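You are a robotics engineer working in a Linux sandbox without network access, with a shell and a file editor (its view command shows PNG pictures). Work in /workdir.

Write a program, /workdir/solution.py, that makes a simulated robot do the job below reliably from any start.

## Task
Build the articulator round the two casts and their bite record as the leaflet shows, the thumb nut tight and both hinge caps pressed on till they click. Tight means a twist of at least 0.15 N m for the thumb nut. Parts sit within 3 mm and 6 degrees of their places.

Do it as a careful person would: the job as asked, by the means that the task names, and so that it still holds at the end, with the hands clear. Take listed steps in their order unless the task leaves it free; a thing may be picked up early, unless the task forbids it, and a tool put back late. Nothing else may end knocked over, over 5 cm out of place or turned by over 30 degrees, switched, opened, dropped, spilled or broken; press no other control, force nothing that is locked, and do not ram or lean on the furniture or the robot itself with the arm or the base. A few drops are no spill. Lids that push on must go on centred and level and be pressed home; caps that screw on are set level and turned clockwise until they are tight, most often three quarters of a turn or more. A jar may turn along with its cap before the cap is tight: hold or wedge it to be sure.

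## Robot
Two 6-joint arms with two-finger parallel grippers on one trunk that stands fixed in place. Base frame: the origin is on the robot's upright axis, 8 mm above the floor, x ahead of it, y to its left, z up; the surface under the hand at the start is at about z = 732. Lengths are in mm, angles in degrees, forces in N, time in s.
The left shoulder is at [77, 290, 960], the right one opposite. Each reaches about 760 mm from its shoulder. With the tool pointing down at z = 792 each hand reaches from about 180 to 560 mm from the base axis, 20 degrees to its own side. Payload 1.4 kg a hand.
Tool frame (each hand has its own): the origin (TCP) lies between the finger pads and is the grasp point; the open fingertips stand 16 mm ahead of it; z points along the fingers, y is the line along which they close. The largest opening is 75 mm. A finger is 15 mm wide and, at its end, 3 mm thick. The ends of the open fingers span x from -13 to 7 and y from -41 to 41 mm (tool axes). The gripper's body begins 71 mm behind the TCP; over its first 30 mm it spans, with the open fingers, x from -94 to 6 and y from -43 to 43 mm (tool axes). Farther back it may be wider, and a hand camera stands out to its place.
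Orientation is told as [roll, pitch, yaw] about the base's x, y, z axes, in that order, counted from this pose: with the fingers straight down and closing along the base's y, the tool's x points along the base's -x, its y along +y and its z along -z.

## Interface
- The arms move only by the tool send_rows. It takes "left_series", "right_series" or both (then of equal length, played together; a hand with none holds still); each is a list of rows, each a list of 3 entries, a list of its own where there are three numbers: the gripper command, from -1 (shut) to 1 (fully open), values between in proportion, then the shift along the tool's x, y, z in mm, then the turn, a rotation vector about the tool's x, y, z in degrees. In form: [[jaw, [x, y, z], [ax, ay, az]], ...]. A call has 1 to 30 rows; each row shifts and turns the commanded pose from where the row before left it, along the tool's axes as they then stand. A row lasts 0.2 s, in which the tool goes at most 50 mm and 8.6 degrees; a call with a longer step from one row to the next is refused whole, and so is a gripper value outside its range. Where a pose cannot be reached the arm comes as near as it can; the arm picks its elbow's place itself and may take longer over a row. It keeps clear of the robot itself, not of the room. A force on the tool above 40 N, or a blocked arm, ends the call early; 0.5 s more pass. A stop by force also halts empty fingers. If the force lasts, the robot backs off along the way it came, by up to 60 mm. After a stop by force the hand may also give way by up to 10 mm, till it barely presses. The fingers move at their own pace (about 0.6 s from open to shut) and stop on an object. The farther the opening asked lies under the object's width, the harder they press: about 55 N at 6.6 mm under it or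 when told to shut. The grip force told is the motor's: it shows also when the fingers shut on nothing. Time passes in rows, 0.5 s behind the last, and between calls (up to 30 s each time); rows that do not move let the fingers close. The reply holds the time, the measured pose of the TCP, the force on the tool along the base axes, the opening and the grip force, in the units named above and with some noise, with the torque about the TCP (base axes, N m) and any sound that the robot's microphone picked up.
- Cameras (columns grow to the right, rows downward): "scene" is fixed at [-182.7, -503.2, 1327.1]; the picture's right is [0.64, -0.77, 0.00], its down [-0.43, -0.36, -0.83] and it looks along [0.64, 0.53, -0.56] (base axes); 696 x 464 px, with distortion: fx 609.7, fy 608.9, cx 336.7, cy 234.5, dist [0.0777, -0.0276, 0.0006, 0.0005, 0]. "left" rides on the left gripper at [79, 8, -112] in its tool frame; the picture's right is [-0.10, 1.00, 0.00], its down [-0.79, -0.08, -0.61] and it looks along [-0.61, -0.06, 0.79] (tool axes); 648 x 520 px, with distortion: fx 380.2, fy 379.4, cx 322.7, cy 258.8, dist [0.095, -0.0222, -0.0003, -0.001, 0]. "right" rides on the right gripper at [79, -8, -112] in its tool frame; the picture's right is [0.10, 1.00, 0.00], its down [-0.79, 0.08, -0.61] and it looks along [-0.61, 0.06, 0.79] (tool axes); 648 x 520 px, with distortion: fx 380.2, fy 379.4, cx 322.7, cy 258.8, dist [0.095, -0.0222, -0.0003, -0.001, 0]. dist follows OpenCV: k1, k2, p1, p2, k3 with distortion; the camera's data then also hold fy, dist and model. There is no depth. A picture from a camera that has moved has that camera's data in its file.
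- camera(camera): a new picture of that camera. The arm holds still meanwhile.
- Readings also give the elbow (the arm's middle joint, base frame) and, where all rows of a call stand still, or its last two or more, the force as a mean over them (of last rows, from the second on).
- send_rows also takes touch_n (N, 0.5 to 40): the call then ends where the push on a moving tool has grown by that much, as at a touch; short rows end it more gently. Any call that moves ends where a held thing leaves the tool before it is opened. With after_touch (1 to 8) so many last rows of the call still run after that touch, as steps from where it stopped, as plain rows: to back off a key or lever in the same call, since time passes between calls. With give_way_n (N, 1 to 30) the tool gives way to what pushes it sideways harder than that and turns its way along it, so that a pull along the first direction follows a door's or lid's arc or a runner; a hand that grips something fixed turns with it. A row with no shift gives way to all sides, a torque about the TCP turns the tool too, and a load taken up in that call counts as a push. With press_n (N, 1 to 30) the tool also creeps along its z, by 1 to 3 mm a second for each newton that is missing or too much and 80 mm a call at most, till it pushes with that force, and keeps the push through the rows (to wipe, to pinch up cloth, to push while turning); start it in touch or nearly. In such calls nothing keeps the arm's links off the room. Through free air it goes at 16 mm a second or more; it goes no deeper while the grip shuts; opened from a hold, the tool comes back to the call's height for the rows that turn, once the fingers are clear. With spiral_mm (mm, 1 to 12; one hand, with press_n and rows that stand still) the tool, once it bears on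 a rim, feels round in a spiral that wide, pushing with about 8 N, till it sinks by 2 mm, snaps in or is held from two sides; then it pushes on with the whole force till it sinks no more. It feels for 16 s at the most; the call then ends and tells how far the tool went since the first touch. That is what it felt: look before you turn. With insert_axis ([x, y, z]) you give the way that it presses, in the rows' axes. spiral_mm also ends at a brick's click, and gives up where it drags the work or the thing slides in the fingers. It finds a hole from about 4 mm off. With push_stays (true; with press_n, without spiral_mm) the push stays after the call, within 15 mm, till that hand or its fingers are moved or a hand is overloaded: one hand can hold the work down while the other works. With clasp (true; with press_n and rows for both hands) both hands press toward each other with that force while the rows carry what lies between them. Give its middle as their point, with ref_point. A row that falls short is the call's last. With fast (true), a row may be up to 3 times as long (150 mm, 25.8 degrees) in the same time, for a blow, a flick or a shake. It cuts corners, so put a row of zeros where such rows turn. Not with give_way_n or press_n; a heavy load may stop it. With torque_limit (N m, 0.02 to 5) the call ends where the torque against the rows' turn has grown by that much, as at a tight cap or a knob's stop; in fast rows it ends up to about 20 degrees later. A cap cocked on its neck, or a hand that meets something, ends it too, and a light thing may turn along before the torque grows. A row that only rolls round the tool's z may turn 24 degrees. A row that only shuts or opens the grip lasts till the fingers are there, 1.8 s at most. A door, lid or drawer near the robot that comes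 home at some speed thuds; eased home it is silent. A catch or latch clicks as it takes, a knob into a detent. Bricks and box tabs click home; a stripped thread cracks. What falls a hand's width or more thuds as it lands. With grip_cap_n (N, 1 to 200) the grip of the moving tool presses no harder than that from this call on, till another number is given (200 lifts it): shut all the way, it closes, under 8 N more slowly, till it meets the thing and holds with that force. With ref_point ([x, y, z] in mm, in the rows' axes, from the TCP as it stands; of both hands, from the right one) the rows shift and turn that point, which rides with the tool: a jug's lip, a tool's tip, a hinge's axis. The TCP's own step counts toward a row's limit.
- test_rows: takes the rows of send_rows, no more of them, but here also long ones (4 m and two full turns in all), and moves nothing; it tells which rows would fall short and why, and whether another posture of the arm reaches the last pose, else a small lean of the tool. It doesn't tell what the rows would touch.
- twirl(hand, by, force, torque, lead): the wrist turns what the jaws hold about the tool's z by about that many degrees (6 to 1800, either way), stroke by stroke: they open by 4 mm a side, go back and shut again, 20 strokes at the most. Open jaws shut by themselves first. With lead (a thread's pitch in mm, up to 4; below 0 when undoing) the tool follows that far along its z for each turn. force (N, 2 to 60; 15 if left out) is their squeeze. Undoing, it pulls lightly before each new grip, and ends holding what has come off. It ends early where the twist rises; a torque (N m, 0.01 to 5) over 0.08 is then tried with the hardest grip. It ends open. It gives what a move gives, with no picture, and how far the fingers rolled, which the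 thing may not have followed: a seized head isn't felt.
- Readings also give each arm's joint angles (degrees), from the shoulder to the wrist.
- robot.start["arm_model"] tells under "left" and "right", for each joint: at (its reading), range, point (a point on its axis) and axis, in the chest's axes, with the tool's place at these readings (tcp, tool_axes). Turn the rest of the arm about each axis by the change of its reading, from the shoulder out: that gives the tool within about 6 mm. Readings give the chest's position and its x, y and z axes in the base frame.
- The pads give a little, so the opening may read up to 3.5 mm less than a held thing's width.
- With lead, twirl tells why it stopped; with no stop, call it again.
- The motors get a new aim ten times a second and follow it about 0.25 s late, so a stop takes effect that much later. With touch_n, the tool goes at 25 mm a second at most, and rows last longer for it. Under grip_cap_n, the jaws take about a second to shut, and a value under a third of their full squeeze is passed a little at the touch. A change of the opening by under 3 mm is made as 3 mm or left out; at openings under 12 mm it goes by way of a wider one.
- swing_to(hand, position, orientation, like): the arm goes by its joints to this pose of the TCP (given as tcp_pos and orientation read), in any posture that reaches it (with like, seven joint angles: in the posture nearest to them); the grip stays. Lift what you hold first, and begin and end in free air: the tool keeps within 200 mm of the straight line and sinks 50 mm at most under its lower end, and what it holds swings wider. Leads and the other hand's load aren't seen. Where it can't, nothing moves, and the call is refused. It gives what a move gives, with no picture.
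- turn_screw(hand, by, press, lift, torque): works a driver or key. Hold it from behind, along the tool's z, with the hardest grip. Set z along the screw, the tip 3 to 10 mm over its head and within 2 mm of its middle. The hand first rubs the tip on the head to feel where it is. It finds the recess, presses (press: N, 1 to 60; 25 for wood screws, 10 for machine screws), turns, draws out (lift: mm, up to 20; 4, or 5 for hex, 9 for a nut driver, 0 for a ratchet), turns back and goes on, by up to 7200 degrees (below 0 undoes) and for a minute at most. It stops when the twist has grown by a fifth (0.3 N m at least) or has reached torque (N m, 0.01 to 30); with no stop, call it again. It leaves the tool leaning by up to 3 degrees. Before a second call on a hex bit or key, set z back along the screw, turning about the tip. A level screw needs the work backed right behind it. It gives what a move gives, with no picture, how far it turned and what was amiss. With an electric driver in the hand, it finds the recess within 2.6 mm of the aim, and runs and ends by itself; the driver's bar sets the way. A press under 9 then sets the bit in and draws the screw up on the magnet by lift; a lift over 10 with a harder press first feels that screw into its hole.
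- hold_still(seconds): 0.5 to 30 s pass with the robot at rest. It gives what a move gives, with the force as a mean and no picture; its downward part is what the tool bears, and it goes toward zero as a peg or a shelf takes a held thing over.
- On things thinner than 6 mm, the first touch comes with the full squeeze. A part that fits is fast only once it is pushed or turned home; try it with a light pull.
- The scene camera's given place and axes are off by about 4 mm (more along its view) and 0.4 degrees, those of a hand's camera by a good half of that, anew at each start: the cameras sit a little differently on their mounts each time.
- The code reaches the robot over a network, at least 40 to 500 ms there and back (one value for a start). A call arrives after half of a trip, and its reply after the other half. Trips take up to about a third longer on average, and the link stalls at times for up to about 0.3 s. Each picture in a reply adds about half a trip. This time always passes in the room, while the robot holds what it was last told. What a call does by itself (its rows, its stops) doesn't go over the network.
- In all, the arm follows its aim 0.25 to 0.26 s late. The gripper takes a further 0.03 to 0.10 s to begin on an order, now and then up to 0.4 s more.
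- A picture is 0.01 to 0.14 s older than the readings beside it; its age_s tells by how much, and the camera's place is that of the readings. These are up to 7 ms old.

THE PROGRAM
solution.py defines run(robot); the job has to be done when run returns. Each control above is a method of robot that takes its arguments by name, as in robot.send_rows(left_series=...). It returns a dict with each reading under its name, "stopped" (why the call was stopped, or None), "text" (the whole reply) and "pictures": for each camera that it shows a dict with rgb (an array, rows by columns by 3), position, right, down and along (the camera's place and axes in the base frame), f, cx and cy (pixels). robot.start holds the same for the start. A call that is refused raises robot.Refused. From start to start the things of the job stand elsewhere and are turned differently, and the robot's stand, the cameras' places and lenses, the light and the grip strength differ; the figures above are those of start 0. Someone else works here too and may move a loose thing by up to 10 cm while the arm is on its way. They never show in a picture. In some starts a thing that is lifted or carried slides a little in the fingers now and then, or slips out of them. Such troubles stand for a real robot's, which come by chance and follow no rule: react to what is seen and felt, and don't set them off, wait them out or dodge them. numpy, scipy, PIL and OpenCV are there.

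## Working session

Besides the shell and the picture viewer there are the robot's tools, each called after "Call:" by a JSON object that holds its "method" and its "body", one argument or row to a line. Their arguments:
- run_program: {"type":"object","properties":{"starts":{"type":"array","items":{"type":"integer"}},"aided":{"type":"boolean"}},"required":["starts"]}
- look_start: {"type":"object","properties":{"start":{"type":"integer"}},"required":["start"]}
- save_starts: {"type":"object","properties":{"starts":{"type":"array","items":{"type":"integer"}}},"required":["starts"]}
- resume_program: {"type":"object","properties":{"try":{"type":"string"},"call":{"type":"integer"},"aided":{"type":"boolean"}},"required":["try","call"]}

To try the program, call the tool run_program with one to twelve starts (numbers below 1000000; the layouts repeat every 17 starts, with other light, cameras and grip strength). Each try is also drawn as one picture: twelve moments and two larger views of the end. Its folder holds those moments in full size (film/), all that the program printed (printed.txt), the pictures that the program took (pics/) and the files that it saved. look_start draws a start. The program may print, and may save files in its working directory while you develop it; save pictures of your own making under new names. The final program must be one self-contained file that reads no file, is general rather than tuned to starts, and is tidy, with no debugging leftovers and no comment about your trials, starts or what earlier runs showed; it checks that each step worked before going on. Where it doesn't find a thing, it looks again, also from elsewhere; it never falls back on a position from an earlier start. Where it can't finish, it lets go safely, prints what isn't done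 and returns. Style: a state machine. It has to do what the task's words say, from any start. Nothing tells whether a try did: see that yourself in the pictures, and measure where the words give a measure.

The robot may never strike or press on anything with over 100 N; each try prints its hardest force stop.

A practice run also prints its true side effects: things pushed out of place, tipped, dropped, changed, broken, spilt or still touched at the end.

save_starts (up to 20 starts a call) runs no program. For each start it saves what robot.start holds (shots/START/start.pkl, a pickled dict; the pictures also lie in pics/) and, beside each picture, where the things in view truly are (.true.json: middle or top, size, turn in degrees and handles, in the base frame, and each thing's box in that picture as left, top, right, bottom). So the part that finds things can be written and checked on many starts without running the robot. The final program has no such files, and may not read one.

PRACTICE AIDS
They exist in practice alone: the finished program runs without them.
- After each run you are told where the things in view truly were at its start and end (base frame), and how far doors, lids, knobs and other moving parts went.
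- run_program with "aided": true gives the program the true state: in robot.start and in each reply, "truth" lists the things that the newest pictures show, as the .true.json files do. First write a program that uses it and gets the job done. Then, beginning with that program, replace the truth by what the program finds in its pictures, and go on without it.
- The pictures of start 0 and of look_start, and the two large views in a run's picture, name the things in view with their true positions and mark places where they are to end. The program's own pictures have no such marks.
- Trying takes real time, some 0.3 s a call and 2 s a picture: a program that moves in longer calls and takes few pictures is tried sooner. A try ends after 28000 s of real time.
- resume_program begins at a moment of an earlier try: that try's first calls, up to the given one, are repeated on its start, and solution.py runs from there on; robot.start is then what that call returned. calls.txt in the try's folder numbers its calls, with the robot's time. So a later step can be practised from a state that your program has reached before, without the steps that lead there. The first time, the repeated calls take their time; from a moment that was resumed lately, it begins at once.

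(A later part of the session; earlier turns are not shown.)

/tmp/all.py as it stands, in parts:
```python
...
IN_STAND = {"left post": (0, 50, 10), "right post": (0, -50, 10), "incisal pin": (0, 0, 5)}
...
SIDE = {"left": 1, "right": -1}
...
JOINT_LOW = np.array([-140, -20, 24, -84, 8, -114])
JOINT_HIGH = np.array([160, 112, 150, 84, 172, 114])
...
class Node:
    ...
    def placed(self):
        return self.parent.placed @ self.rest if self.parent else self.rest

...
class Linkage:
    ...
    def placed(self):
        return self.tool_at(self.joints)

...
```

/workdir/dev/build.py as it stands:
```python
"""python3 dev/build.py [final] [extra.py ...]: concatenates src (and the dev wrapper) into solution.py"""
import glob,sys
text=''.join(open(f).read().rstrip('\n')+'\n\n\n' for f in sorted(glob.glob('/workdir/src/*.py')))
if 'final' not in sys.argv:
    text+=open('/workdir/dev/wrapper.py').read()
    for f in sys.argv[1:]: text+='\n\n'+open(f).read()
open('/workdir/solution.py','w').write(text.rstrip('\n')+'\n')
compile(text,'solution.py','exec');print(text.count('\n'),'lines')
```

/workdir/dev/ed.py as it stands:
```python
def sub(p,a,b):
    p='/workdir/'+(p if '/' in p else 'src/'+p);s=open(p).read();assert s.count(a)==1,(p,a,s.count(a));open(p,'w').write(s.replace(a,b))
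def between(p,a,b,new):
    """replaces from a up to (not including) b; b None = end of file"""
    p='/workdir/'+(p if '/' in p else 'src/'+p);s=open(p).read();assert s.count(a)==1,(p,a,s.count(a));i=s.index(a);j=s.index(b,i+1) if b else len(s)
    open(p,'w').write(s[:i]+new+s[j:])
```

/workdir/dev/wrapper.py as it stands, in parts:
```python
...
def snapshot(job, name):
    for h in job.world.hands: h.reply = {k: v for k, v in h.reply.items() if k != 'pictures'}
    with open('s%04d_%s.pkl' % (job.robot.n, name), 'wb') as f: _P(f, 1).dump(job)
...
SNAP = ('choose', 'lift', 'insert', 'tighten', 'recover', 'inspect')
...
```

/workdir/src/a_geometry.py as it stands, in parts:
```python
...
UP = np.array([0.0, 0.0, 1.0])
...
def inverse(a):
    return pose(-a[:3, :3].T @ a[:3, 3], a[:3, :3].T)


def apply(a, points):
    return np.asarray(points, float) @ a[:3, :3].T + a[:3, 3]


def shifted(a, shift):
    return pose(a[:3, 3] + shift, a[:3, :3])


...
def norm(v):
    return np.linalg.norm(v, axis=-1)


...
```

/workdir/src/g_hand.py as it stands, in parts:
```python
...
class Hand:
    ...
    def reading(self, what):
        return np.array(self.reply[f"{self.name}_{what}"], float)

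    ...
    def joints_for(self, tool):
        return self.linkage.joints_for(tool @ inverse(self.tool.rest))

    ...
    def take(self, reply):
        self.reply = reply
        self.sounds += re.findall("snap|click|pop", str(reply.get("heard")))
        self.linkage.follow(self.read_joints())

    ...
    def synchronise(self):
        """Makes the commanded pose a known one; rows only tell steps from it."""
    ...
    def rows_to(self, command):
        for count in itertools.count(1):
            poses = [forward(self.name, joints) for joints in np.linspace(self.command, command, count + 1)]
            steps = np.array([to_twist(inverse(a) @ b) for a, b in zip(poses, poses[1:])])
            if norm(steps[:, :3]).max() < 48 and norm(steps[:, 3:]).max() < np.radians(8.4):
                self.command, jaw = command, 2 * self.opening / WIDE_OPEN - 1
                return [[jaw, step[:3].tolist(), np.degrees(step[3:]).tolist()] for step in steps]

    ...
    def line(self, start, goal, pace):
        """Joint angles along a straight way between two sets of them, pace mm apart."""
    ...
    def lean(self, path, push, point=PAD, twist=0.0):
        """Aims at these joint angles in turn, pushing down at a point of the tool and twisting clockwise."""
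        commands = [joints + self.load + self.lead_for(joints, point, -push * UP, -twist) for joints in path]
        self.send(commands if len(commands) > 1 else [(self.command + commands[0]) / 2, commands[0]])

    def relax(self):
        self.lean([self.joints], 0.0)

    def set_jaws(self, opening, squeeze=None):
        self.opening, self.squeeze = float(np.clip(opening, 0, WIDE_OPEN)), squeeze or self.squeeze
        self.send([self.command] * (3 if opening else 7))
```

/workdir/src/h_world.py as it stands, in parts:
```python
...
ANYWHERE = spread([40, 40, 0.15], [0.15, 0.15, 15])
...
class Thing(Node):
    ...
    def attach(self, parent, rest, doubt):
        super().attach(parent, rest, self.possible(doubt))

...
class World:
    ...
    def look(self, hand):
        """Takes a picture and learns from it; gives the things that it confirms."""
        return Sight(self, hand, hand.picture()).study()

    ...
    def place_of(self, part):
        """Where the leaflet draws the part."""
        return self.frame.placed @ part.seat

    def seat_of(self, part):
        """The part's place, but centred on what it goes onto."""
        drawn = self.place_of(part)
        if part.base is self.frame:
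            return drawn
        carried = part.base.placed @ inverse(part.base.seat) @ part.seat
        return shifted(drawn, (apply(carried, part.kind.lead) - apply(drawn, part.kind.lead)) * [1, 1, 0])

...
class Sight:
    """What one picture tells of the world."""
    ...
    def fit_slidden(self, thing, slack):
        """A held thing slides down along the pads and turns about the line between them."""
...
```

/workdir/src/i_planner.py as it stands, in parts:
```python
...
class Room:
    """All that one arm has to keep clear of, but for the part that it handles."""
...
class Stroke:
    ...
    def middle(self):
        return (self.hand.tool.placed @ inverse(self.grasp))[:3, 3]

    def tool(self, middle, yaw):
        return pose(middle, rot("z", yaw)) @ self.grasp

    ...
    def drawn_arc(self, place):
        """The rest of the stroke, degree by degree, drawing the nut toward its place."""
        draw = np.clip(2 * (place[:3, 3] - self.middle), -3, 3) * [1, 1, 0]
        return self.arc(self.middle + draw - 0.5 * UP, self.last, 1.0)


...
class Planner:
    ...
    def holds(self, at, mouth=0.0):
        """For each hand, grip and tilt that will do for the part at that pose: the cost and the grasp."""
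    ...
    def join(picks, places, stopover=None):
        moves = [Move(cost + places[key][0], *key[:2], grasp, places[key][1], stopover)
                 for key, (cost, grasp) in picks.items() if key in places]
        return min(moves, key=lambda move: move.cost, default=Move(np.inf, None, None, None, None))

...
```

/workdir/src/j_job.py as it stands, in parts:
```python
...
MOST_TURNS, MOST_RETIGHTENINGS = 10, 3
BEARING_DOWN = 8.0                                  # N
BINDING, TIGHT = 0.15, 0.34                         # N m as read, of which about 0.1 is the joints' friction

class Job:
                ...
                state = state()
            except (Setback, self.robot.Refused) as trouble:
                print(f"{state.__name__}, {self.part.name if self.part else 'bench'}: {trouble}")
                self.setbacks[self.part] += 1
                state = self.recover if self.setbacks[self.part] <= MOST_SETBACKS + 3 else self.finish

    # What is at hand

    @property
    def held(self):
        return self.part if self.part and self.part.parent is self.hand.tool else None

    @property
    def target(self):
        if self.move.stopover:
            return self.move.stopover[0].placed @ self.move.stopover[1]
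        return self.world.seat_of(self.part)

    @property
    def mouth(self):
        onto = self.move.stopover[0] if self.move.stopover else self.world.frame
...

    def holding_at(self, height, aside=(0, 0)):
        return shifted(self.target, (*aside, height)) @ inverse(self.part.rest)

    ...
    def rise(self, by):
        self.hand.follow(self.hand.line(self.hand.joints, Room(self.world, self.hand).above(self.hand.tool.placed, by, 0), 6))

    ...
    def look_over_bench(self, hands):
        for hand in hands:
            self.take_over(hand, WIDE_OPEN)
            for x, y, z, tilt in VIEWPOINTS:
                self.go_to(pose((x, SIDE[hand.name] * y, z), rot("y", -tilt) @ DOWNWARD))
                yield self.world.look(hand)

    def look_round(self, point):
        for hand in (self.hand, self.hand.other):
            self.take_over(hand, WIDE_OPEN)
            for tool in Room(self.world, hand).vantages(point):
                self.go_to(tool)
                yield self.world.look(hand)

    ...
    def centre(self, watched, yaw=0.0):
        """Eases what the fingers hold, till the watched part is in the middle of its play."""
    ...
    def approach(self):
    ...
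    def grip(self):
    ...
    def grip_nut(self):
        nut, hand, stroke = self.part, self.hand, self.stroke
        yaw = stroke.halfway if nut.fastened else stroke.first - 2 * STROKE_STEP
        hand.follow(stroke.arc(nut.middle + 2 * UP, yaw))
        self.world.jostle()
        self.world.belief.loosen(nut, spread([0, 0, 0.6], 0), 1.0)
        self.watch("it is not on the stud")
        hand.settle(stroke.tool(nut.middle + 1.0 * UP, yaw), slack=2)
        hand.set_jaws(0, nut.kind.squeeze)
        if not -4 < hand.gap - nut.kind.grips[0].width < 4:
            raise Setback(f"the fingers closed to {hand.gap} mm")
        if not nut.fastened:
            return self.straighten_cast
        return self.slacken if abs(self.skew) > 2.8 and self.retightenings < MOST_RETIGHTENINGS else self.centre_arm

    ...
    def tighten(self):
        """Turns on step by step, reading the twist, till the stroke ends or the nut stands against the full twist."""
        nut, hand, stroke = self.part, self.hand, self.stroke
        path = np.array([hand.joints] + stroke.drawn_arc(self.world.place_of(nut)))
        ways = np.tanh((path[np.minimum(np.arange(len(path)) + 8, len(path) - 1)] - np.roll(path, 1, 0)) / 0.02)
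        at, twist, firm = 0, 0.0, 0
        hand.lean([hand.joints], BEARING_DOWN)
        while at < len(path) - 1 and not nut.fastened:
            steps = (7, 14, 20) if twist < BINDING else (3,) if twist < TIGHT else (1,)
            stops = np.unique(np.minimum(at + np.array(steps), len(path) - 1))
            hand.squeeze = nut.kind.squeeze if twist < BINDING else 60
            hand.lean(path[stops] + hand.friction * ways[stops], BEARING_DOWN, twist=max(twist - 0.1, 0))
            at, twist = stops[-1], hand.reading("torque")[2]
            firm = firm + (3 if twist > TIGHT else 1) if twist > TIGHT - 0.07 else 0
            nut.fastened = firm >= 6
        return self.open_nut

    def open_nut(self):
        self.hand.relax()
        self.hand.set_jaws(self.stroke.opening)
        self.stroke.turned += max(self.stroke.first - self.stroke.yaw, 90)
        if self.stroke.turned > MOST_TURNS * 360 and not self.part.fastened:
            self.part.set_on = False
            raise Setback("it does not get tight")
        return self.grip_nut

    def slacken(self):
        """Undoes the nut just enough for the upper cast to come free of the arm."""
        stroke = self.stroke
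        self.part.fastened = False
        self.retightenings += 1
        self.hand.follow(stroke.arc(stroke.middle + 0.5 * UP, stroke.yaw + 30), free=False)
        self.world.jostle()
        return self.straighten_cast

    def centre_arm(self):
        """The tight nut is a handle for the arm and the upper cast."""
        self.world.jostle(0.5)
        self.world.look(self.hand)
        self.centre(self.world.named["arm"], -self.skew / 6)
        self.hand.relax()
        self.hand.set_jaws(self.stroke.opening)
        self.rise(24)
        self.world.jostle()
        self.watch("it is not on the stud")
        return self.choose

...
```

```bash
cd /workdir && sed -n '/^PLAN incisal pin/,/^RECOVER/p' runs/022_start8/log.txt | grep -v 'follow' | awk '/#915/{exit} {print}' | cut -c1-200;  python3 dev/truth.py 022_start8 860 1030; grep -B1 -A14 'SLACKEN' runs/022_start8/log.txt | grep -c . ; sed -n '/^SLACKEN/,/^OPEN_NUT/p' runs/022_start8/log.txt | grep tighten | cut -c1-150
```

```text
PLAN incisal pin #883 t=1573 cpu=89
    right Grip(width=18, low=97, x=0.0, yaw=0.0, cost=0.0) tilt 36 cost 1.1 
APPROACH incisal pin #883 t=1573 cpu=89
    jaws #884 (34.0,) 33.70 0.1 F [ 0.9  0.6 -0.8]
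  look #888 p92 r 0.2s ssta 98/31, ipin 96/77
      surprise incisal pin [-0.89 -0.24 -0.65 -0.06  0.13 -0.01]
GRIP incisal pin #888 t=1585 cpu=90
  look #890 p93 r 0.2s ssta 98/48, ipin 93/85
      surprise incisal pin [-0.56 -0.16  0.23 -0.05  0.05  0.  ]
    creep #891 [ 0.3  0.2 -5.3 -0.1  0.1  0.1] -> [-0.8  0.2  1.8 -0.1 -0.1  0.1] dq [-0.09  0.94  0.08 -0.86 -0.02  0.1 ] F [-2.7 -0.2 -0.6]
    creep #892 [-0.8  0.2  1.8 -0.1 -0.1  0.1] -> [ 1.5  0.2  2.8 -0.1 -0.7  0.1] dq [ 0.   -0.12  0.06  0.56 -0.02  0.01] F [ 0.5 -0.3 -1.3]
    creep #893 [ 1.5  0.2  2.8 -0.1 -0.7  0.1] -> [ 0.8  0.1  2.5 -0.1 -0.5  0.1] dq [-0.02  0.02 -0.02 -0.25  0.03  0.02] F [ 1.3  0.4 -0.8]
    creep #894 [ 0.8  0.1  2.5 -0.1 -0.5  0.1] -> [ 0.4  0.1  0.7 -0.1 -0.3  0.1] dq [ 0.03 -0.22 -0.01  0.01 -0.01 -0.03] F [-0.2  0.4 -1.4]
    jaws #895 (0, 35) 16.60 31.9 F [-0.4  0.1 -0.1]
LIFT incisal pin #895 t=1598 cpu=90
  look #897 p94 r 0.3s llea 71/20, ssta 98/33, ipin 96/84
      surprise incisal pin [ 0.31  0.94 -0.41  0.69 -0.37 -0.  ]
      to target [ 182.1  -308.87   17.37    2.39    1.16  -43.18]
CARRY incisal pin #897 t=1601 cpu=90
  look #901 p95 r 0.8s llea 81/34, ucas 86/32, lpos 81/31, aarm 81/58, tnut 89/100, lcap 99/100, rcap 95/100, ipin 96/84
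      surprise incisal pin [ 0.67  0.65 -0.03  0.37 -0.36 -0.  ]
      to target [ -2.64  -0.06 102.16   0.21  -0.34   0.16]
INSERT incisal pin #901 t=1610 cpu=91
    creep #902 [  2.3   0.2 -10.5   0.1   0.   -0.2] -> [ 1.8  0.7  1.4  0.5 -0.2 -0. ] dq [ 0.04  0.63  1.64 -1.82  0.3   0.07] F [-0.8 -0.1  0.1]
    creep #903 [ 1.8  0.7  1.4  0.5 -0.2 -0. ] -> [-0.1 -0.9  0.6 -0.  -0.1 -0. ] dq [-0.47 -0.05 -0.03 -0.42 -0.59  0.01] F [ 0.  -0.2 -1. ]
  look #904 p96 r 0.7s llea 77/33, ucas 82/38, lpos 86/29, rpos 90/25, aarm 80/61, tnut 90/100, lcap 99/100, rcap 97/100, ipin 94/84
      surprise incisal pin [ 0.3   0.31 -0.01  0.18 -0.16  0.  ]
      to target [ 1.39  0.75 91.37  0.46 -0.46 -0.16]
    creep #905 [-1.7 -0.3  0.4 -0.1  0.2  0.2] -> [ 1.   1.3  1.7  0.1 -0.3  0.1] dq [ 0.07 -0.1   0.14  0.43 -0.14  0.08] F [-0.2 -0.2 -1.6]
    creep #906 [ 1.   1.3  1.7  0.1 -0.3  0.1] -> [ 1.   1.3  1.7  0.1 -0.3  0.1] dq [ 0.01  0.01 -0.01 -0.01  0.05  0.  ] F [-1.1 -0.6 -1.6]
    creep #907 [ 1.   1.3  1.7  0.1 -0.3  0.1] -> [ 0.9  1.2  1.7  0.1 -0.3  0.1] dq [ 0.04  0.   -0.   -0.07  0.02  0.01] F [-1.1 -0.3 -0.6]
    creep #908 [ 0.9  1.2  1.7  0.1 -0.3  0.1] -> [ 0.8  1.   1.6  0.1 -0.3  0.1] dq [ 0.02 -0.01 -0.   -0.03 -0.02 -0.04] F [-0.4 -1.5 -1.5]
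    creep #909 [ 0.8  1.   1.6  0.1 -0.3  0.1] -> [ 0.4  0.6  1.4  0.  -0.2  0.1] dq [-0.01 -0.01 -0.01 -0.1   0.02  0.04] F [-0.2  0.5 -0.6]
    creep #910 [-0.2  0.  -3.3 -0.3  0.1  0.1] -> [ 0.2  0.4 -0.9 -0.1 -0.1  0.1] dq [ 0.02  0.4   0.01  0.    0.02 -0.02] F [-1.3 -2.   0. ] push 0.0 h 87.87
    creep #911 [ 0.2  0.4 -2.5 -0.1 -0.1  0.1] -> [-2.  -1.7 -2.3 -0.4  0.2  0.1] dq [-0.03  0.15 -0.04 -0.55 -0.01  0.02] F [-1.1 -0.6 -0.9] push 0.0 h 87.65
    creep #912 [-2.  -1.7 -2.5 -0.4  0.2  0.1] -> [-2.  -1.  -0.2 -0.1  0.1  0.1] dq [ 0.06  0.31 -0.04  0.09  0.19 -0.1 ] F [-0.1 -0.1  0.1] push 2.5 h 85.32
    creep #913 [-2.  -1.  -2.5 -0.1  0.1  0.1] -> [-2.8 -2.7 -0.3 -0.5  0.3  0.1] dq [-0.1  -0.2   0.85 -1.16 -0.3   0.08] F [1.1 1.8 0.2] push 0.0 h 83.13
    creep #914 [-2.8 -2.7 -5.  -0.5  0.3  0.1] -> [-2.9 -2.9 -0.7 -0.6  0.4  0.1] dq [-0.01 -0.17  1.31 -1.32  0.11 -0.01] F [ 0.5  1.5 -0.9] push 0.0 h 78.85
865 tab 1,1,0 | pla 1,1,0 y-1 | low 0,1,-1 y-3 | rec -1,0,0 y-1 | upp 0,1,-1 y1 | Lpos 1,0,0 y-1 | Rpos 1,1,0 t1 | arm 1,1,0 | nut 1,1,0 | frame 471,34,760 y-94 | Lcap 1,0,-1 | Rcap 3,2,1 t1
867 upp 0,1,-1 | Rpos 1,1,0 | Rcap 1,1,1 t1
870 Rcap 1,1,0
883 Rcap 1,1,-1
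947 tab 0,1,0 | pla 0,1,0 y-1 | upp -1,1,-1 | Lpos 0,0,0 | arm 0,1,0 | nut -1,1,0 | Lcap 0,0,-1 | pin 0,1,-1 t1
950 pin 0,1,-1
1005 pla 1,1,0 y-1 | Rpos 0,0,0 | Rcap 0,0,-1 | pin 0,2,-1 t1
1008 pin 0,2,-1
16
    tighten #741 moved [-0.5  0.4 -1.1  0.1  0.2  0. ] lag6 0.05 F [-0.1 -1.2  3.8] T [0.04 0.02 0.  ] 25.10
    tighten #742 moved [ -1.   -0.1  -0.8  -0.2  -0.5 -18.3] lag6 -2.22 F [ 2.9 -2.6  7.7] T [ 0.   -0.01  0.16] 25.10
    tighten #743 moved [-0.1 -0.1 -0.   0.1  0.3 -4. ] lag6 -1.54 F [ 1.  -1.3  7.1] T [-0.08 -0.05  0.21] 25.00
    tighten #744 moved [-0.3  0.1 -0.   0.   0.1 -2.8] lag6 -2.00 F [ 1.6 -2.6  7.2] T [-0.08  0.02  0.22] 25.00
    tighten #745 moved [-0.3  0.1 -0.1 -0.  -0.  -3.3] lag6 -1.76 F [ 0.  -1.   5.8] T [ 0.01 -0.03  0.2 ] 25.00
    tighten #746 moved [ 0.1 -0.1  0.4  0.3 -0.1 -3.3] lag6 -1.39 F [-3.9  2.2  7.2] T [-0.12 -0.06  0.17] 24.70
    tighten #747 moved [ 0.3 -0.1 -0.8 -0.   0.5 -3.3] lag6 -0.97 F [-3.5  2.2  8.2] T [-0.05 -0.03  0.04] 24.40
    tighten #748 moved [  0.4  -0.   -0.9  -0.6  -0.  -16.9] lag6 -3.62 F [-3.2  1.2  7.5] T [-0.03 -0.02  0.34] 23.60
    tighten #749 moved [-0.3 -0.  -0.1  0.1  0.  -3. ] lag6 -2.91 F [-3.7  0.9  8.4] T [-0.02  0.    0.44] 23.30
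    tighten #750 moved [-0.4 -0.3 -0.   0.  -0.1 -1.3] lag6 -3.15 F [-3.3  1.8  7.9] T [-0.12  0.05  0.48] 23.30
```

```bash
cd /workdir && ls runs/022_start8/s07*; cd dev && python3 - <<'E'
from ed import *
J='j_job.py'
between(J,"        at, twist, firm = 0, 0.0, 0\n","        return self.open_nut\n\n    def open_nut",'''        at, twist, wary, firm = 0, 0.0, 0, 0
        hand.lean([hand.joints], BEARING_DOWN)
        while at < len(path) - 1 and not nut.fastened:
            steps = (7, 14, 20) if not wary else (3,) if twist < TIGHT else (1,)
            stops = np.unique(np.minimum(at + np.array(steps), len(path) - 1))
            hand.squeeze = 60 if wary else nut.kind.squeeze
            hand.lean(path[stops] + hand.friction * ways[stops], BEARING_DOWN, twist=max(twist - 0.1, 0))
            at, twist = stops[-1], hand.reading("torque")[2]
            wary = 4 if twist > BINDING else max(wary - 1, 0)
            firm = firm + (3 if twist > TIGHT else 1) if twist > TIGHT - 0.07 else 0
            nut.fastened = firm >= 6
''')
sub('h_world.py','''        return shifted(drawn, (apply(carried, part.kind.lead) - apply(drawn, part.kind.lead)) * [1, 1, 0])''','''        meeting = part.kind.lead + max(part.base.seat[2, 3] - part.seat[2, 3], 0) * UP
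        return shifted(drawn, (apply(carried, meeting) - apply(drawn, meeting)) * [1, 1, 0])''')
E
cd .. && cat > dev/x_res.py <<'E'
RESUME='/workdir/runs/022_start8/s0740_tighten.pkl'
def tighten(self):
    nut, hand, stroke = self.part, self.hand, self.stroke
    path = np.array([hand.joints] + stroke.drawn_arc(self.world.place_of(nut)))
    ways = np.tanh((path[np.minimum(np.arange(len(path)) + 8, len(path) - 1)] - np.roll(path, 1, 0)) / 0.02)
    hand.squeeze=60;twist=0
    hand.lean([hand.joints], 12)
    for at in range(12,len(path),4):
        hand.lean(path[[at]] + hand.friction * ways[[at]], 12, twist=max(twist - 0.1, 0))
        twist=hand.reading('torque')[2]
        print(at,twist,hand.gap,round(stroke.yaw),hand.reply.get('heard') or '',end='; ')
        if hand.reply.get('heard'): break
    self.world.look(hand)
Job.tighten=tighten
E
python3 dev/build.py dev/x_res.py; head -3 runs/022_start8/calls.txt; grep -n '^740 ' runs/022_start8/calls.txt; grep '^TIGHTEN.*#740' runs/022_start8/log.txt
```

```text
runs/022_start8/s0707_tighten.pkl
runs/022_start8/s0722_tighten.pkl
runs/022_start8/s0740_tighten.pkl
runs/022_start8/s0771_choose.pkl
runs/022_start8/s0781_lift.pkl
runs/022_start8/s0787_insert.pkl
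2199 lines
1 0.8 s swing_to
2 4.9 s send_rows
3 7.5 s send_rows
740:740 1319.3 s camera
TIGHTEN thumb nut #740 t=1319 cpu=66
```

Call:
{"method": "resume_program", "body": {
  "try": "022_start8",
  "call": 740,
  "aided": true
}}

```text
start 8: the program ran to its end; ended at 1346 s after 26 calls; force stops 0; side effects: ar arm is still touched; ar nut is still touched; picture: runs/023_start8/film.png
truly, at the start (base frame, mm): incisal table middle [398.0, 266.0, 757.0], turned 53.0 degrees; mounting plate middle [397.0, 349.0, 756.0], turned 108.0 degrees; yellow lower cast middle [338.0, 187.0, 765.0], turned -36.0 degrees; bite record middle [525.0, 318.0, 751.0], turned 69.0 degrees; green upper cast middle [543.0, 157.0, 776.0], turned -101.0 degrees; fork post middle [591.0, -234.0, 813.0], turned -107.0 degrees; fork post middle [562.0, -329.0, 813.0], turned -107.0 degrees; articulator arm middle [375.0, -198.0, 752.0], turned -61.0 degrees; incisal pin middle [577.0, -283.0, 808.0], turned -107.0 degrees; hinge cap middle [517.0, -425.0, 753.0], turned -4.0 degrees; hinge cap middle [503.0, -286.0, 753.0], turned -94.0 degrees; thumb nut middle [525.0, -85.0, 753.0], turned 85.0 degrees; articulator frame middle [471.0, 34.0, 760.0], turned -94.0 degrees; disinfectant spray bottle middle [546.0, -623.0, 1028.0], turned -94.0 degrees; disinfectant spray bottle trigger middle [548.0, -592.0, 1096.0], turned to -0.0 degrees (shut 0.0, open 20.0); post stand middle [576.0, -281.0, 761.0], turned -107.0 degrees
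truly, at the end (base frame, mm): incisal table middle [410.0, 39.0, 767.0], turned 18.0 degrees; mounting plate middle [481.0, 34.0, 766.0], turned 85.0 degrees; yellow lower cast middle [480.0, 34.0, 788.0], turned -97.0 degrees; bite record middle [478.0, 35.0, 809.0], turned -98.0 degrees; green upper cast middle [480.0, 36.0, 841.0], turned -97.0 degrees; fork post middle [543.0, 84.0, 811.0], turned -94.0 degrees; fork post middle [532.0, -26.0, 811.0], turned -94.0 degrees; articulator arm middle [471.0, 37.0, 853.0], turned -97.0 degrees; incisal pin middle [573.0, -283.0, 808.0], turned -107.0 degrees; hinge cap middle [517.0, -425.0, 753.0], turned -4.0 degrees; hinge cap middle [503.0, -286.0, 753.0], turned -94.0 degrees; thumb nut middle [480.0, 36.0, 866.0], turned 28.0 degrees; articulator frame middle [471.0, 34.0, 760.0], turned -94.0 degrees; articulator leaflet middle [717.0, 64.0, 878.0], turned -95.0 degrees; disinfectant spray bottle trigger middle [548.0, -592.0, 1096.0], turned to -0.0 degrees (shut 0.0, open 20.0); disinfectant spray bottle middle [546.0, -623.0, 1028.0], turned -94.0 degrees
truly, parts that move: disinfectant spray bottle trigger turns from 0 (shut) to 20 (open) degrees: -0 at the start, -0 to -0 on the way, -0 at the end
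12 0.06 25.0 -10 ; 16 0.14 25.0 -13 ; 20 0.19 25.0 -17 ; 24 0.21 25.0 -22 ; 28 0.27 25.0 -25 ; 32 0.08 24.6 -31 ; 36 0.0 24.2 -34 ; 40 0.05 23.6 -38 ; 44 0.26 23.4 -41 ; 48 0.32 23.3 -45 ; 52 0.37 23.3 -49 ; 56 0.43 23.3 -53 ; 60 0.55 23.4 -57 ; 64 0.63 23.5 -61 ; 68 0.7 23.6 -65 ; 72 0.76 23.9 -69 ; 76 0.65 24.2 -74 ; 80 0.62 24.7 -78 ; 84 0.52 25.0 -82 ; 88 0.41 25.0 -86 ; 92 0.31 25.0 -90 ; 96 0.18 24.8 -94 ; 100 0.04 24.4 -98 ; 104 0.0 23.9 -102 ; calls 766 pics 1 clock 1346 cpu 2
```

```bash
cd /workdir
grep -l "left the tool" runs/*/log.txt; for f in $(grep -l "left the tool" runs/*/log.txt); do r=$(dirname $f); grep -B7 -m1 "left the tool" $f | cut -c1-330 | grep -v surprise; done; python3 - <<'E'
import pickle
c=pickle.load(open('/workdir/runs/021_start7/calls.pkl','rb'))
i=[i for i,(n,k,r) in enumerate(c) if 'left the tool' in str(r.get('stopped'))][0]
print(c[i][2]['text'][:900])
for j in range(i-8,i+14):
    n,k,r=c[j]
    print(j+1,n,r.get('clock'),[(t['centre'],t['yaw'],t['tilt']) for t in r['truth'] if t['name']=='thumb nut'] if n=='camera' else (r['left_tcp_pos'],r['left_finger_gap']))
print([t for t in c[30][2].get('truth',[])][:2])
E
```

```text
runs/012_start0/log.txt
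runs/016_start0/log.txt
runs/020_start0/log.txt
runs/021_start7/log.txt
LIFT bite record #187 t=245 cpu=12
    follow #188 l 5 [517. 322. 771.] q [-8. 57. 68. 58. 90. 72.] err [ 0.03  0.8  -0.42 -0.13 -0.13  0.02] load [-0.17 -0.32 -0.4  -0.01 -0.06  0.16]
  look #189 p35 l 0.1s brec 94/88
      to target [ 99.33 229.71 -38.01   0.74   0.07 166.04]
CARRY bite record #189 t=246 cpu=12
    follow #190 l 6 [519. 323. 853.] q [-8. 51. 60. 72. 90. 72.] err [ 0.04 -0.2   0.29 -0.86  0.06  0.06] load [-0.17 -0.18 -0.6   0.55 -0.06  0.16]
   #191 send_rows {'stopped': 'stopped in row 24 (left hand): the held thing left the tool; the commanded pose is now the measured one', 'stopped in row 24 (left hand)': 'the held thing left the tool; the commanded pose is now the measured one'}
    jaws #552 (40.0,) 40.20 0.1 F [0.3 0.2 0.2]
    follow #554 l 29 [419.  96. 866.] q [ 27.  34.  85.  66.  97. 110.] err [-0.07 -0.11  0.08 -0.01 -0.   -0.  ] load [ 0.04  0.55 -1.13  0.09  0.3   0.45] fr [0.33 1.38 1.08 0.55 0.52 0.59]
  look #555 p12 l 0.4s ffra 93/43, itab 96/100, mpla 87/42, lcas 95/59, brec 89/42, ucas 78/50, rpos 80/80, aarm 72/70, tnut 83/100
      NUT [-0.4  1.4  1.3 -3.1  0.4 -0.2] [ 0.8  1.9  0.5 -0.2 -0.3 -2.4] [ 0.7  2.8 -0.1 -0.1 -0.3 -8.4] [-0.3  1.   0.4 -0.5 -0.  -5.6]
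    jaws #556 (0, 12) 24.80 12.0 F [ 0.7 -0.5  0.5]
   #557 send_rows {'stopped': 'stopped in row 27 (left hand): the held thing left the tool; the commanded pose is now the measured one', 'stopped in row 27 (left hand)': 'the held thing left the tool; the commanded pose is now the measured one'}
    follow #576 l 3 [421.  97. 865.] q [ 27.  35.  83.  66.  98. 105.] err [-0.01  0.1  -0.19  0.2  -0.08 -0.23] load [-0.21  0.02 -0.93  0.36  0.29  0.02] fr [0.27 1.38 1.13 0.51 0.56 0.47]
  look #577 p23 l 0.4s ffra 91/45, itab 96/100, mpla 89/44, lcas 95/56, brec 90/45, ucas 76/44, rpos 74/91, aarm 75/71, tnut 88/85
      NUT [ 0.6  0.4  0.5 -2.8  1.  -0.3] [ 0.5  1.1  0.1  0.4 -0.1 -0.5] [ 1.2  1.5  0.   0.3 -0.1  0.4] [-0.4  0.3  0.8 -0.9 -1.4 -1.5]
      TRUTH nut [413  95 853] 179 cast [413  95 828] -89 reco [409  95 796] -91 arm [402  95 840] -90 fram [402  94 746] -90
X turn 2.9 real 2.6 [ 0.15  0.07 -0.66] [-0.5 -1.   0.1] est 0.4 nut [413  95 853] 179 | cast [413  95 828] -89 | reco [409  95 796] -91 | arm [402  95 840] -90 | fram [402  94 746] -90
   #578 send_rows {'stopped': 'stopped in row 30 (left hand): the held thing left the tool; the commanded pose is now the measured one', 'stopped in row 30 (left hand)': 'the held thing left the tool; the commanded pose is now the measured one'}
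LIFT thumb nut #373 t=791 cpu=59
    follow #374 l 5 [347. 244. 775.] q [ 12.  20. 131.  16.  91.  -4.] err [ 0.08  0.26 -0.75 -0.04  0.04  0.09] load [-0.18 -0.03 -0.42 -0.   -0.13  0.12] fr [0.26 1.11 0.93 0.62 0.66 0.53]
  look #375 p84 l 0.3s ffra 67/23, ssta 96/34, itab 90/77, lcas 88/42, tnut 95/87
      to target [-103.91  189.1   -88.16   -0.12   -0.53   11.26]
CARRY thumb nut #375 t=794 cpu=59
   #376 send_rows {'stopped': 'stopped in row 7 (left hand): the held thing left the tool; the commanded pose is now the measured one', 'stopped in row 7 (left hand)': 'the held thing left the tool; the commanded pose is now the measured one'}
clock: 796.8
left_tcp_pos: [297.5, 254.7, 835.4]
left_orientation: [1.6, -12.5, -16.2]
left_ft_force: [2.0, -0.2, 0.4]
left_torque: [-0.01, -0.04, -0.02]
left_finger_gap: 0.0
left_grip_force: 28.8
left_joint angles: [12.0, 1.1, 0.0, 137.5, 28.8, 90.7, -4.1]
left_elbow: [84.8, 294.9, 1224.0]
right_tcp_pos: [315.7, -395.9, 1019.1]
right_orientation: [-0.1, -24.6, -20.3]
right_ft_force: [0.2, -0.7, 0.2]
right_torque: [0.0, -0.01, -0.01]
right_finger_gap: 41.8
right_grip_force: 0.2
right_joint angles: [-20.5, -12.3, 0.0, 107.4, 60.3, 90.0, -0.2]
right_elbow: [26.1, -286.9, 1218.1]
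left joints allow a turn about the tool's z of: [120.0, -130.0]
chest position: [0.0, 0.1, 959.8]
chest axes: [[1.0, 0.0, 0.0], [0.0, 1.0, 0.0], [0.0, 0.0, 1.0]]
stopped in row 7 (left hand): the held thing left the tool; the commanded pose is now the measured one
368 send_rows 781.3 ([336.9, 245.4, 754.6], 39.4)
369 camera None [([339.0, 246.0, 738.0], -135.0, 0)]
370 send_rows 784.1 ([336.3, 247.7, 749.9], 39.4)
371 send_rows 786.1 ([338.6, 247.1, 749.9], 39.4)
372 send_rows 788.1 ([338.1, 247.1, 749.9], 39.4)
373 send_rows 790.9 ([338.2, 247.1, 749.9], 24.9)
374 send_rows 793.5 ([342.8, 245.8, 775.9], 24.9)
375 camera None [([344.0, 245.0, 764.0], -135.0, 0)]
376 send_rows 796.8 ([297.5, 254.7, 835.4], 0.0)
377 swing_to 797.8 ([297.0, 254.9, 835.3], 0.0)
378 send_rows 799.4 ([296.7, 254.9, 835.4], 15.9)
379 send_rows 802.2 ([299.9, 254.9, 867.7], 15.9)
380 send_rows 804.0 ([299.5, 254.3, 867.7], 74.8)
381 send_rows 806.4 ([274.1, 271.9, 875.9], 74.8)
382 camera None [([302.0, 198.0, 738.0], -118.0, 0)]
383 send_rows 810.0 ([274.2, 272.3, 875.9], 40.9)
384 send_rows 812.6 ([301.4, 201.9, 819.8], 40.9)
385 send_rows 814.8 ([301.3, 201.2, 779.0], 40.9)
386 camera None [([302.0, 198.0, 738.0], -118.0, 0)]
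387 send_rows 817.5 ([300.4, 198.9, 776.8], 40.9)
388 send_rows 820.1 ([301.5, 197.8, 755.4], 40.9)
389 camera None [([302.0, 198.0, 738.0], -118.0, 0)]
[{'name': 'incisal table', 'centre': [379.0, 191.0, 742.0], 'size': [30.0, 30.0, 22.0], 'yaw': 39.0, 'tilt': 0, 'foot_top_z': [731.0, 753.0]}, {'name': 'mounting plate', 'centre': [544.0, 230.0, 741.0], 'size': [54.0, 54.0, 20.0], 'yaw': -95.0, 'tilt': 0, 'foot_top_z': [731.0, 751.0]}]
```

```bash
cd /workdir/dev && python3 - <<'E'
from ed import *
J='j_job.py'
sub(J,"BINDING, TIGHT = 0.15, 0.34 ","BINDING, TIGHT = 0.17, 0.42 ")
sub(J,"            nut.fastened = firm >= 6\n        return self.open_nut\n","            nut.fastened = firm >= 6\n        hand.relax()\n        return self.centre_arm if nut.fastened else self.open_nut\n")
sub(J,"    def open_nut(self):\n        self.hand.relax()\n","    def open_nut(self):\n")
sub(J,"steps = (7, 14, 20) if not wary else (3,) if twist < TIGHT else (1,)","steps = (8, 16, 24) if not wary else (4,) if twist < TIGHT else (1,)")
sub(J,"        hand.set_jaws(0, nut.kind.squeeze)\n","        hand.set_jaws(0, nut.kind.squeeze / (2 if nut.fastened else 1))\n")
sub(J,"return self.slacken if abs(self.skew) > 2.8 and self.retightenings < MOST_RETIGHTENINGS else self.centre_arm","return self.slacken if self.askew else self.centre_arm")
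sub(J,'''    def holding_at(self''','''    @property
    def askew(self):
        return abs(self.skew) > 2.8 and self.retightenings < MOST_RETIGHTENINGS

    def holding_at(self''')
sub(J,"        self.retightenings += 1\n","        self.retightenings += 1\n        self.hand.squeeze = 60\n")
sub(J,"stroke.yaw + 30), free=False)","stroke.yaw + 36), free=False)")
sub(J,'''        self.centre(self.world.named["arm"], -self.skew / 6)''','''        if self.askew:
            return self.open_nut
        self.centre(self.world.named["arm"], -self.skew / 6)''')
E
cat > x_drop.py <<'E'
import random
def choose(self):
    w=self.world;rng=random.Random(int(w.frame.middle[0]*1000))
    for part in sorted(w.parts,key=lambda p:p.name not in IN_STAND):
        if not part.found: continue
        try:
            self.part=part
            h=Planner(w,part).holds(part.placed);self.move=Planner.join(h,h)
            if self.move.hand is None: continue
            self.approach();self.grip();hand=self.hand
            up=rng.choice((50,80,80,120));self.rise(up+20*(part.name in IN_STAND))
            grid=apply(w.site,np.array(list(itertools.product(np.arange(-120,100,20),np.arange(-400,401,20),[0]))))
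            free=np.min([(np.c_[grid+8*UP,np.ones(len(grid))]@p.T).max(1) for p in Room(w,hand,part).things],0)
            spots=grid[(free>35)&(norm((grid-part.middle)[:,:2])>50)&(grid[:,1]*SIDE[hand.name]>-100)];s=spots[np.argmin(norm(spots-part.middle)+.5*norm(spots[:,:2]-[380,0]))]
            path=hand.line(hand.joints,np.clip(hand.joints_for(shifted(hand.tool.placed,(s-part.middle)*[1,1,0])),JOINT_LOW+2,JOINT_HIGH-2),18)
            rows=[r for q in list(path)+[path[-1]]*2 for r in hand.rows_to(q+hand.load)]
            hand.opening=min(hand.gap+5,75)
            for r in rows[-3:]: r[0]=2*hand.opening/75-1
            hand.take(self.robot.send_rows(**{hand.name+'_series':rows}))
            where=np.r_[part.middle[:2],w.bench.placed[2,3]]
            part.attach(w.bench,inverse(w.bench.placed)@part.placed,ANYWHERE);part.found=False
            self.rise(30);snapshot(self,'dropped');t=[]
            for seen in itertools.islice(self.look_round(where),2):
                t+=[x for x in self.robot.truth if x['name'].split()[-1]==part.name.split()[-1] and part.name.split()[0] in x['name']+' left right arm' and norm(x['centre']-where)<150]
            t=min(t,key=lambda x:norm(x['centre']-where),default=None)
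            print(part.name,up,t and (round(norm((t['centre']-where)[:2])),round(t['centre'][2]-where[2]),t['tilt']),part.found,end='; ')
        except (Setback,self.robot.Refused) as e:
            print(part.name,e,end='; ')
            if self.held: part.attach(w.bench,inverse(w.bench.placed)@part.placed,ANYWHERE);part.found=False
            self.hand.synchronise();self.hand.set_jaws(75);self.rise(40)
    snapshot(self,'alldropped')
    for _ in self.look_over_bench(w.hands): pass
Job.choose=choose;SNAP=()
E
cd .. && python3 dev/build.py dev/x_drop.py
```

```text
2225 lines
```

Call:
{"method": "run_program", "body": {
  "starts": [13,14,15,16],
  "aided": true
}}

```text
start 13: the program ran to its end; ended at 567 s after 264 calls; force stops 0; side effects: none; picture: runs/024_start13/film.png
truly, at the start (base frame, mm): incisal table middle [339.0, 265.0, 755.0], turned -87.0 degrees; mounting plate middle [442.0, 340.0, 754.0], turned -111.0 degrees; yellow lower cast middle [337.0, 421.0, 764.0], turned -55.0 degrees; bite record middle [569.0, 382.0, 750.0], turned 108.0 degrees; green upper cast middle [561.0, 232.0, 774.0], turned -88.0 degrees; fork post middle [561.0, -168.0, 811.0], turned -81.0 degrees; fork post middle [576.0, -267.0, 811.0], turned -81.0 degrees; articulator arm middle [406.0, -96.0, 750.0], turned -75.0 degrees; incisal pin middle [570.0, -220.0, 806.0], turned -81.0 degrees; hinge cap middle [570.0, -93.0, 752.0], turned 155.0 degrees; hinge cap middle [570.0, 40.0, 752.0], turned 159.0 degrees; thumb nut middle [452.0, 213.0, 751.0], turned 98.0 degrees; model molar middle [367.0, 684.0, 774.0], turned -90.0 degrees; model tongue middle [445.0, 592.0, 765.0], turned -90.0 degrees; model incisor middle [419.0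, 684.0, 776.0], turned -90.0 degrees; model canine middle [471.0, 684.0, 778.0], turned -90.0 degrees
truly, at the end (base frame, mm): incisal table middle [325.0, 221.0, 759.0], turned -90.0 degrees; mounting plate middle [382.0, 306.0, 754.0], turned -100.0 degrees; yellow lower cast middle [298.0, 349.0, 771.0], turned -57.0 degrees; bite record middle [568.0, 382.0, 750.0], turned 109.0 degrees; green upper cast middle [525.0, 226.0, 774.0], turned -95.0 degrees; fork post middle [579.0, 2.0, 753.0], turned 68.0 degrees; fork post middle [419.0, -241.0, 755.0], turned -44.0 degrees; articulator arm middle [395.0, -58.0, 750.0], turned -76.0 degrees; incisal pin middle [519.0, -221.0, 769.0], turned -97.0 degrees; hinge cap middle [512.0, -100.0, 752.0], turned 131.0 degrees; hinge cap middle [554.0, 66.0, 752.0], turned 162.0 degrees; thumb nut middle [412.0, 192.0, 756.0], turned 61.0 degrees; disinfectant spray bottle trigger middle [578.0, -522.0, 1094.0], turned to -0.0 degrees (shut 0.0, open 20.0); disinfectant spray bottle middle [578.0, -553.0, 1027.0], turned -90.0 degrees; post stand middle [567.0, -218.0, 759.0], turned -82.0 degrees; model tongue middle [445.0, 592.0, 765.0], turned -90.0 degrees
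truly, parts that move: disinfectant spray bottle trigger turns from 0 (shut) to 20 (open) degrees: -0 at the start, -0 to -0 on the way, -0 at the end
left post 50 (71, 12, 90) False; right post 80 (91, 15, 90) False; incisal pin 50 (40, 29, 68) False; incisal table 50 (34, 18, 90) False; mounting plate 120 (60, 12, 0) True; lower cast 50 (28, 29, 90) False; bite record stopped: stopped in row 12 (left hand): the held thing left the tool; the commanded pose is now the measured one; upper cast 50 (16, 32, 0) True; arm 120 (23, 8, 0) True; thumb nut 50 (21, 14, 90) False; left cap 80 (52, 10, 0) True; calls 264 pics 66 clock 567 cpu 30

start 14: the program ran to its end; ended at 674 s after 280 calls; force stops 1, the hardest at 83 N; side effects: none; picture: runs/024_start14/film.png
truly, at the start (base frame, mm): incisal table middle [567.0, 344.0, 754.0], turned 81.0 degrees; mounting plate middle [508.0, 254.0, 753.0], turned -168.0 degrees; yellow lower cast middle [414.0, 311.0, 763.0], turned -122.0 degrees; bite record middle [388.0, 195.0, 749.0], turned -23.0 degrees; green upper cast middle [487.0, 171.0, 773.0], turned 6.0 degrees; fork post middle [511.0, -242.0, 810.0], turned -92.0 degrees; fork post middle [508.0, -342.0, 810.0], turned -92.0 degrees; articulator arm middle [397.0, -130.0, 749.0], turned -90.0 degrees; incisal pin middle [510.0, -294.0, 805.0], turned -92.0 degrees; hinge cap middle [371.0, -310.0, 751.0], turned 39.0 degrees; hinge cap middle [591.0, -266.0, 751.0], turned -42.0 degrees; thumb nut middle [514.0, -165.0, 750.0], turned -153.0 degrees; articulator frame middle [409.0, 42.0, 757.0], turned -91.0 degrees; disinfectant spray bottle middle [519.0, -611.0, 1026.0], turned -91.0 degrees; disinfectant spray bottle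 trigger middle [519.0, -580.0, 1093.0], turned to -0.0 degrees (shut 0.0, open 20.0); post stand middle [510.0, -292.0, 758.0], turned -92.0 degrees
truly, at the end (base frame, mm): incisal table middle [615.0, 310.0, 754.0], turned 77.0 degrees; mounting plate middle [369.0, 120.0, 753.0], turned -1.0 degrees; yellow lower cast middle [546.0, 242.0, 770.0], turned -105.0 degrees; bite record middle [389.0, 207.0, 749.0], turned -25.0 degrees; green upper cast middle [464.0, 217.0, 773.0], turned 12.0 degrees; fork post middle [339.0, -249.0, 752.0], turned 120.0 degrees; fork post middle [330.0, -289.0, 766.0], turned -49.0 degrees; articulator arm middle [407.0, -91.0, 757.0], turned -89.0 degrees; incisal pin middle [463.0, -260.0, 768.0], turned -56.0 degrees; hinge cap middle [406.0, -282.0, 757.0], turned 60.0 degrees; hinge cap middle [495.0, -142.0, 751.0], turned -78.0 degrees; thumb nut middle [525.0, -185.0, 750.0], turned -65.0 degrees; post stand middle [508.0, -292.0, 758.0], turned -92.0 degrees; model tongue middle [409.0, 537.0, 764.0], turned -91.0 degrees; disinfectant spray bottle trigger middle [519.0, -580.0, 1093.0], turned to -0.0 degrees (shut 0.0, open 20.0); model molar middle [333.0, 630.0, 773.0], turned -91.0 degrees
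truly, parts that move: disinfectant spray bottle trigger turns from 0 (shut) to 20 (open) degrees: -0 at the start, -0 to -0 on the way, -0 at the end
left post 80 (80, 12, 90) False; right post 120 (100, 10, 90) False; incisal pin 80 (67, 26, 68) False; incisal table it is no longer there; mounting plate 80 (47, 11, 180) False; lower cast 80 (131, 28, 108) False; bite record stopped: stopped in row 2 (left hand): the force on the tool passed its limit at 83 N (the readings are from after the stop); the commanded pose is now the measured one; upper cast 50 (10, 31, 0) True; arm 50 (34, 15, 14) False; thumb nut 120 (97, 8, 0) True; left cap 80 (9, 9, 0) True; right cap 50 (57, 15, 90) False; calls 280 pics 67 clock 673 cpu 39

start 15: the program ran to its end; ended at 850 s after 396 calls; force stops 1, the hardest at 72 N; side effects: none; picture: runs/024_start15/film.png
truly, at the start (base frame, mm): incisal table middle [307.0, 358.0, 750.0], turned 162.0 degrees; mounting plate middle [321.0, 190.0, 749.0], turned 25.0 degrees; yellow lower cast middle [388.0, 330.0, 758.0], turned -93.0 degrees; bite record middle [348.0, 443.0, 744.0], turned 26.0 degrees; green upper cast middle [551.0, 383.0, 769.0], turned 150.0 degrees; fork post middle [589.0, -146.0, 806.0], turned -104.0 degrees; fork post middle [564.0, -243.0, 806.0], turned -104.0 degrees; articulator arm middle [401.0, -73.0, 745.0], turned -94.0 degrees; incisal pin middle [577.0, -197.0, 801.0], turned -104.0 degrees; hinge cap middle [304.0, -211.0, 746.0], turned -109.0 degrees; hinge cap middle [429.0, -193.0, 746.0], turned 12.0 degrees; thumb nut middle [560.0, 267.0, 746.0], turned 14.0 degrees; disinfectant spray bottle middle [538.0, -525.0, 1021.0], turned -94.0 degrees; disinfectant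 spray bottle trigger middle [540.0, -494.0, 1089.0], turned to -0.0 degrees (shut 0.0, open 20.0); articulator frame middle [459.0, 132.0, 753.0], turned -94.0 degrees; post stand middle [577.0, -195.0, 754.0], turned -104.0 degrees
truly, at the end (base frame, mm): incisal table middle [353.0, 328.0, 753.0], turned -41.0 degrees; mounting plate middle [376.0, 103.0, 759.0], turned -111.0 degrees; yellow lower cast middle [358.0, 270.0, 758.0], turned -133.0 degrees; bite record middle [337.0, 384.0, 744.0], turned 30.0 degrees; green upper cast middle [438.0, 235.0, 763.0], turned 144.0 degrees; fork post middle [382.0, -98.0, 748.0], turned -4.0 degrees; fork post middle [416.0, -178.0, 748.0], turned 21.0 degrees; articulator arm middle [403.0, -74.0, 745.0], turned -96.0 degrees; incisal pin middle [534.0, -135.0, 763.0], turned 150.0 degrees; hinge cap middle [336.0, -176.0, 746.0], turned -102.0 degrees; hinge cap middle [386.0, -226.0, 746.0], turned -12.0 degrees; thumb nut middle [517.0, 333.0, 751.0], turned -111.0 degrees; disinfectant spray bottle trigger middle [540.0, -494.0, 1089.0], turned to -0.0 degrees (shut 0.0, open 20.0); disinfectant spray bottle middle [538.0, -525.0, 1021.0], turned -94.0 degrees; post stand middle [574.0, -195.0, 754.0], turned -104.0 degrees; model tongue middle [483.0, 627.0, 760.0], turned -94.0 degrees
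truly, parts that move: disinfectant spray bottle trigger turns from 0 (shut) to 20 (open) degrees: -0 at the start, -0 to -0 on the way, -0 at the end
left post 80 (106, 22, 96) False; right post 80 (77, 11, 90) False; incisal pin 50 (39, 26, 68) False; incisal table 120 (15, 11, 0) True; mounting plate 80 (51, 20, 155) False; lower cast 80 (23, 18, 0) True; bite record 50 (9, 4, 0) True; upper cast 50 (22, 29, 0) True; arm the fingers closed to 0.0 mm; choose, arm: stopped: stopped in row 1 (right hand): the force on the tool passed its limit at 72 N (the readings are from after the stop); the commanded pose is now the measured one
incisal table 80 (46, 13, 90) True; lower cast 120 (60, 18, 180) False; bite record 120 (49, 4, 0) True; upper cast 80 (78, 23, 139) False; arm the fingers closed to 0.0 mm; thumb nut 80 (91, 11, 90) True; left cap 120 (27, 6, 0) True; right cap 80 (27, 6, 0) True; calls 396 pics 89 clock 850 cpu 38

start 16: the program ran to its end; ended at 547 s after 265 calls; force stops 0; side effects: none; picture: runs/024_start16/film.png
truly, at the start (base frame, mm): incisal table middle [518.0, 441.0, 746.0], turned 60.0 degrees; mounting plate middle [532.0, 302.0, 745.0], turned -3.0 degrees; yellow lower cast middle [427.0, 285.0, 754.0], turned 174.0 degrees; bite record middle [410.0, 387.0, 740.0], turned 90.0 degrees; green upper cast middle [616.0, 298.0, 765.0], turned -84.0 degrees; fork post middle [649.0, -94.0, 802.0], turned -81.0 degrees; fork post middle [665.0, -192.0, 802.0], turned -81.0 degrees; articulator arm middle [505.0, -83.0, 741.0], turned -76.0 degrees; incisal pin middle [658.0, -145.0, 797.0], turned -81.0 degrees; hinge cap middle [753.0, -143.0, 742.0], turned -141.0 degrees; hinge cap middle [509.0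, -224.0, 742.0], turned 77.0 degrees; thumb nut middle [610.0, -340.0, 742.0], turned 16.0 degrees; articulator frame middle [535.0, 101.0, 749.0], turned -86.0 degrees; disinfectant spray bottle middle [705.0, -538.0, 1017.0], turned -86.0 degrees; disinfectant spray bottle trigger middle [702.0, -507.0, 1085.0], turned to -0.0 degrees (shut 0.0, open 20.0)
truly, at the end (base frame, mm): incisal table middle [500.0, 254.0, 746.0], turned 60.0 degrees; mounting plate middle [544.0, 231.0, 745.0], turned -8.0 degrees; yellow lower cast middle [424.0, 259.0, 754.0], turned 173.0 degrees; bite record middle [392.0, 353.0, 740.0], turned 87.0 degrees; green upper cast middle [554.0, 304.0, 765.0], turned -138.0 degrees; fork post middle [600.0, -71.0, 752.0], turned 17.0 degrees; fork post middle [495.0, -206.0, 746.0], turned 135.0 degrees; articulator arm middle [505.0, -79.0, 741.0], turned -73.0 degrees; incisal pin middle [550.0, -192.0, 742.0], turned 6.0 degrees; hinge cap middle [753.0, -143.0, 742.0], turned -141.0 degrees; hinge cap middle [464.0, -302.0, 742.0], turned 58.0 degrees; thumb nut middle [578.0, -318.0, 742.0], turned -128.0 degrees; model tongue middle [490.0, 595.0, 756.0], turned -86.0 degrees; model molar middle [406.0, 680.0, 764.0], turned -86.0 degrees; disinfectant spray bottle trigger middle [702.0, -507.0, 1085.0], turned to -0.0 degrees (shut 0.0, open 20.0); model incisor middle [458.0, 684.0, 767.0], turned -86.0 degrees
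truly, parts that move: disinfectant spray bottle trigger turns from 0 (shut) to 20 (open) degrees: -0 at the start, -0 to -0 on the way, -0 at the end
left post 80 (72, 27, 90) False; right post 80 (97, 15, 90) False; incisal pin 50 (24, 11, 87) False; incisal table 120 (20, 14, 0) True; mounting plate 50 (14, 12, 0) True; lower cast 80 (29, 21, 0) True; bite record 80 (35, 7, 180) True; upper cast 50 (10, 32, 0) True; arm it has moved; thumb nut 120 (36, 9, 0) True; left cap 120 (13, 9, 0) True; calls 265 pics 66 clock 547 cpu 30
```

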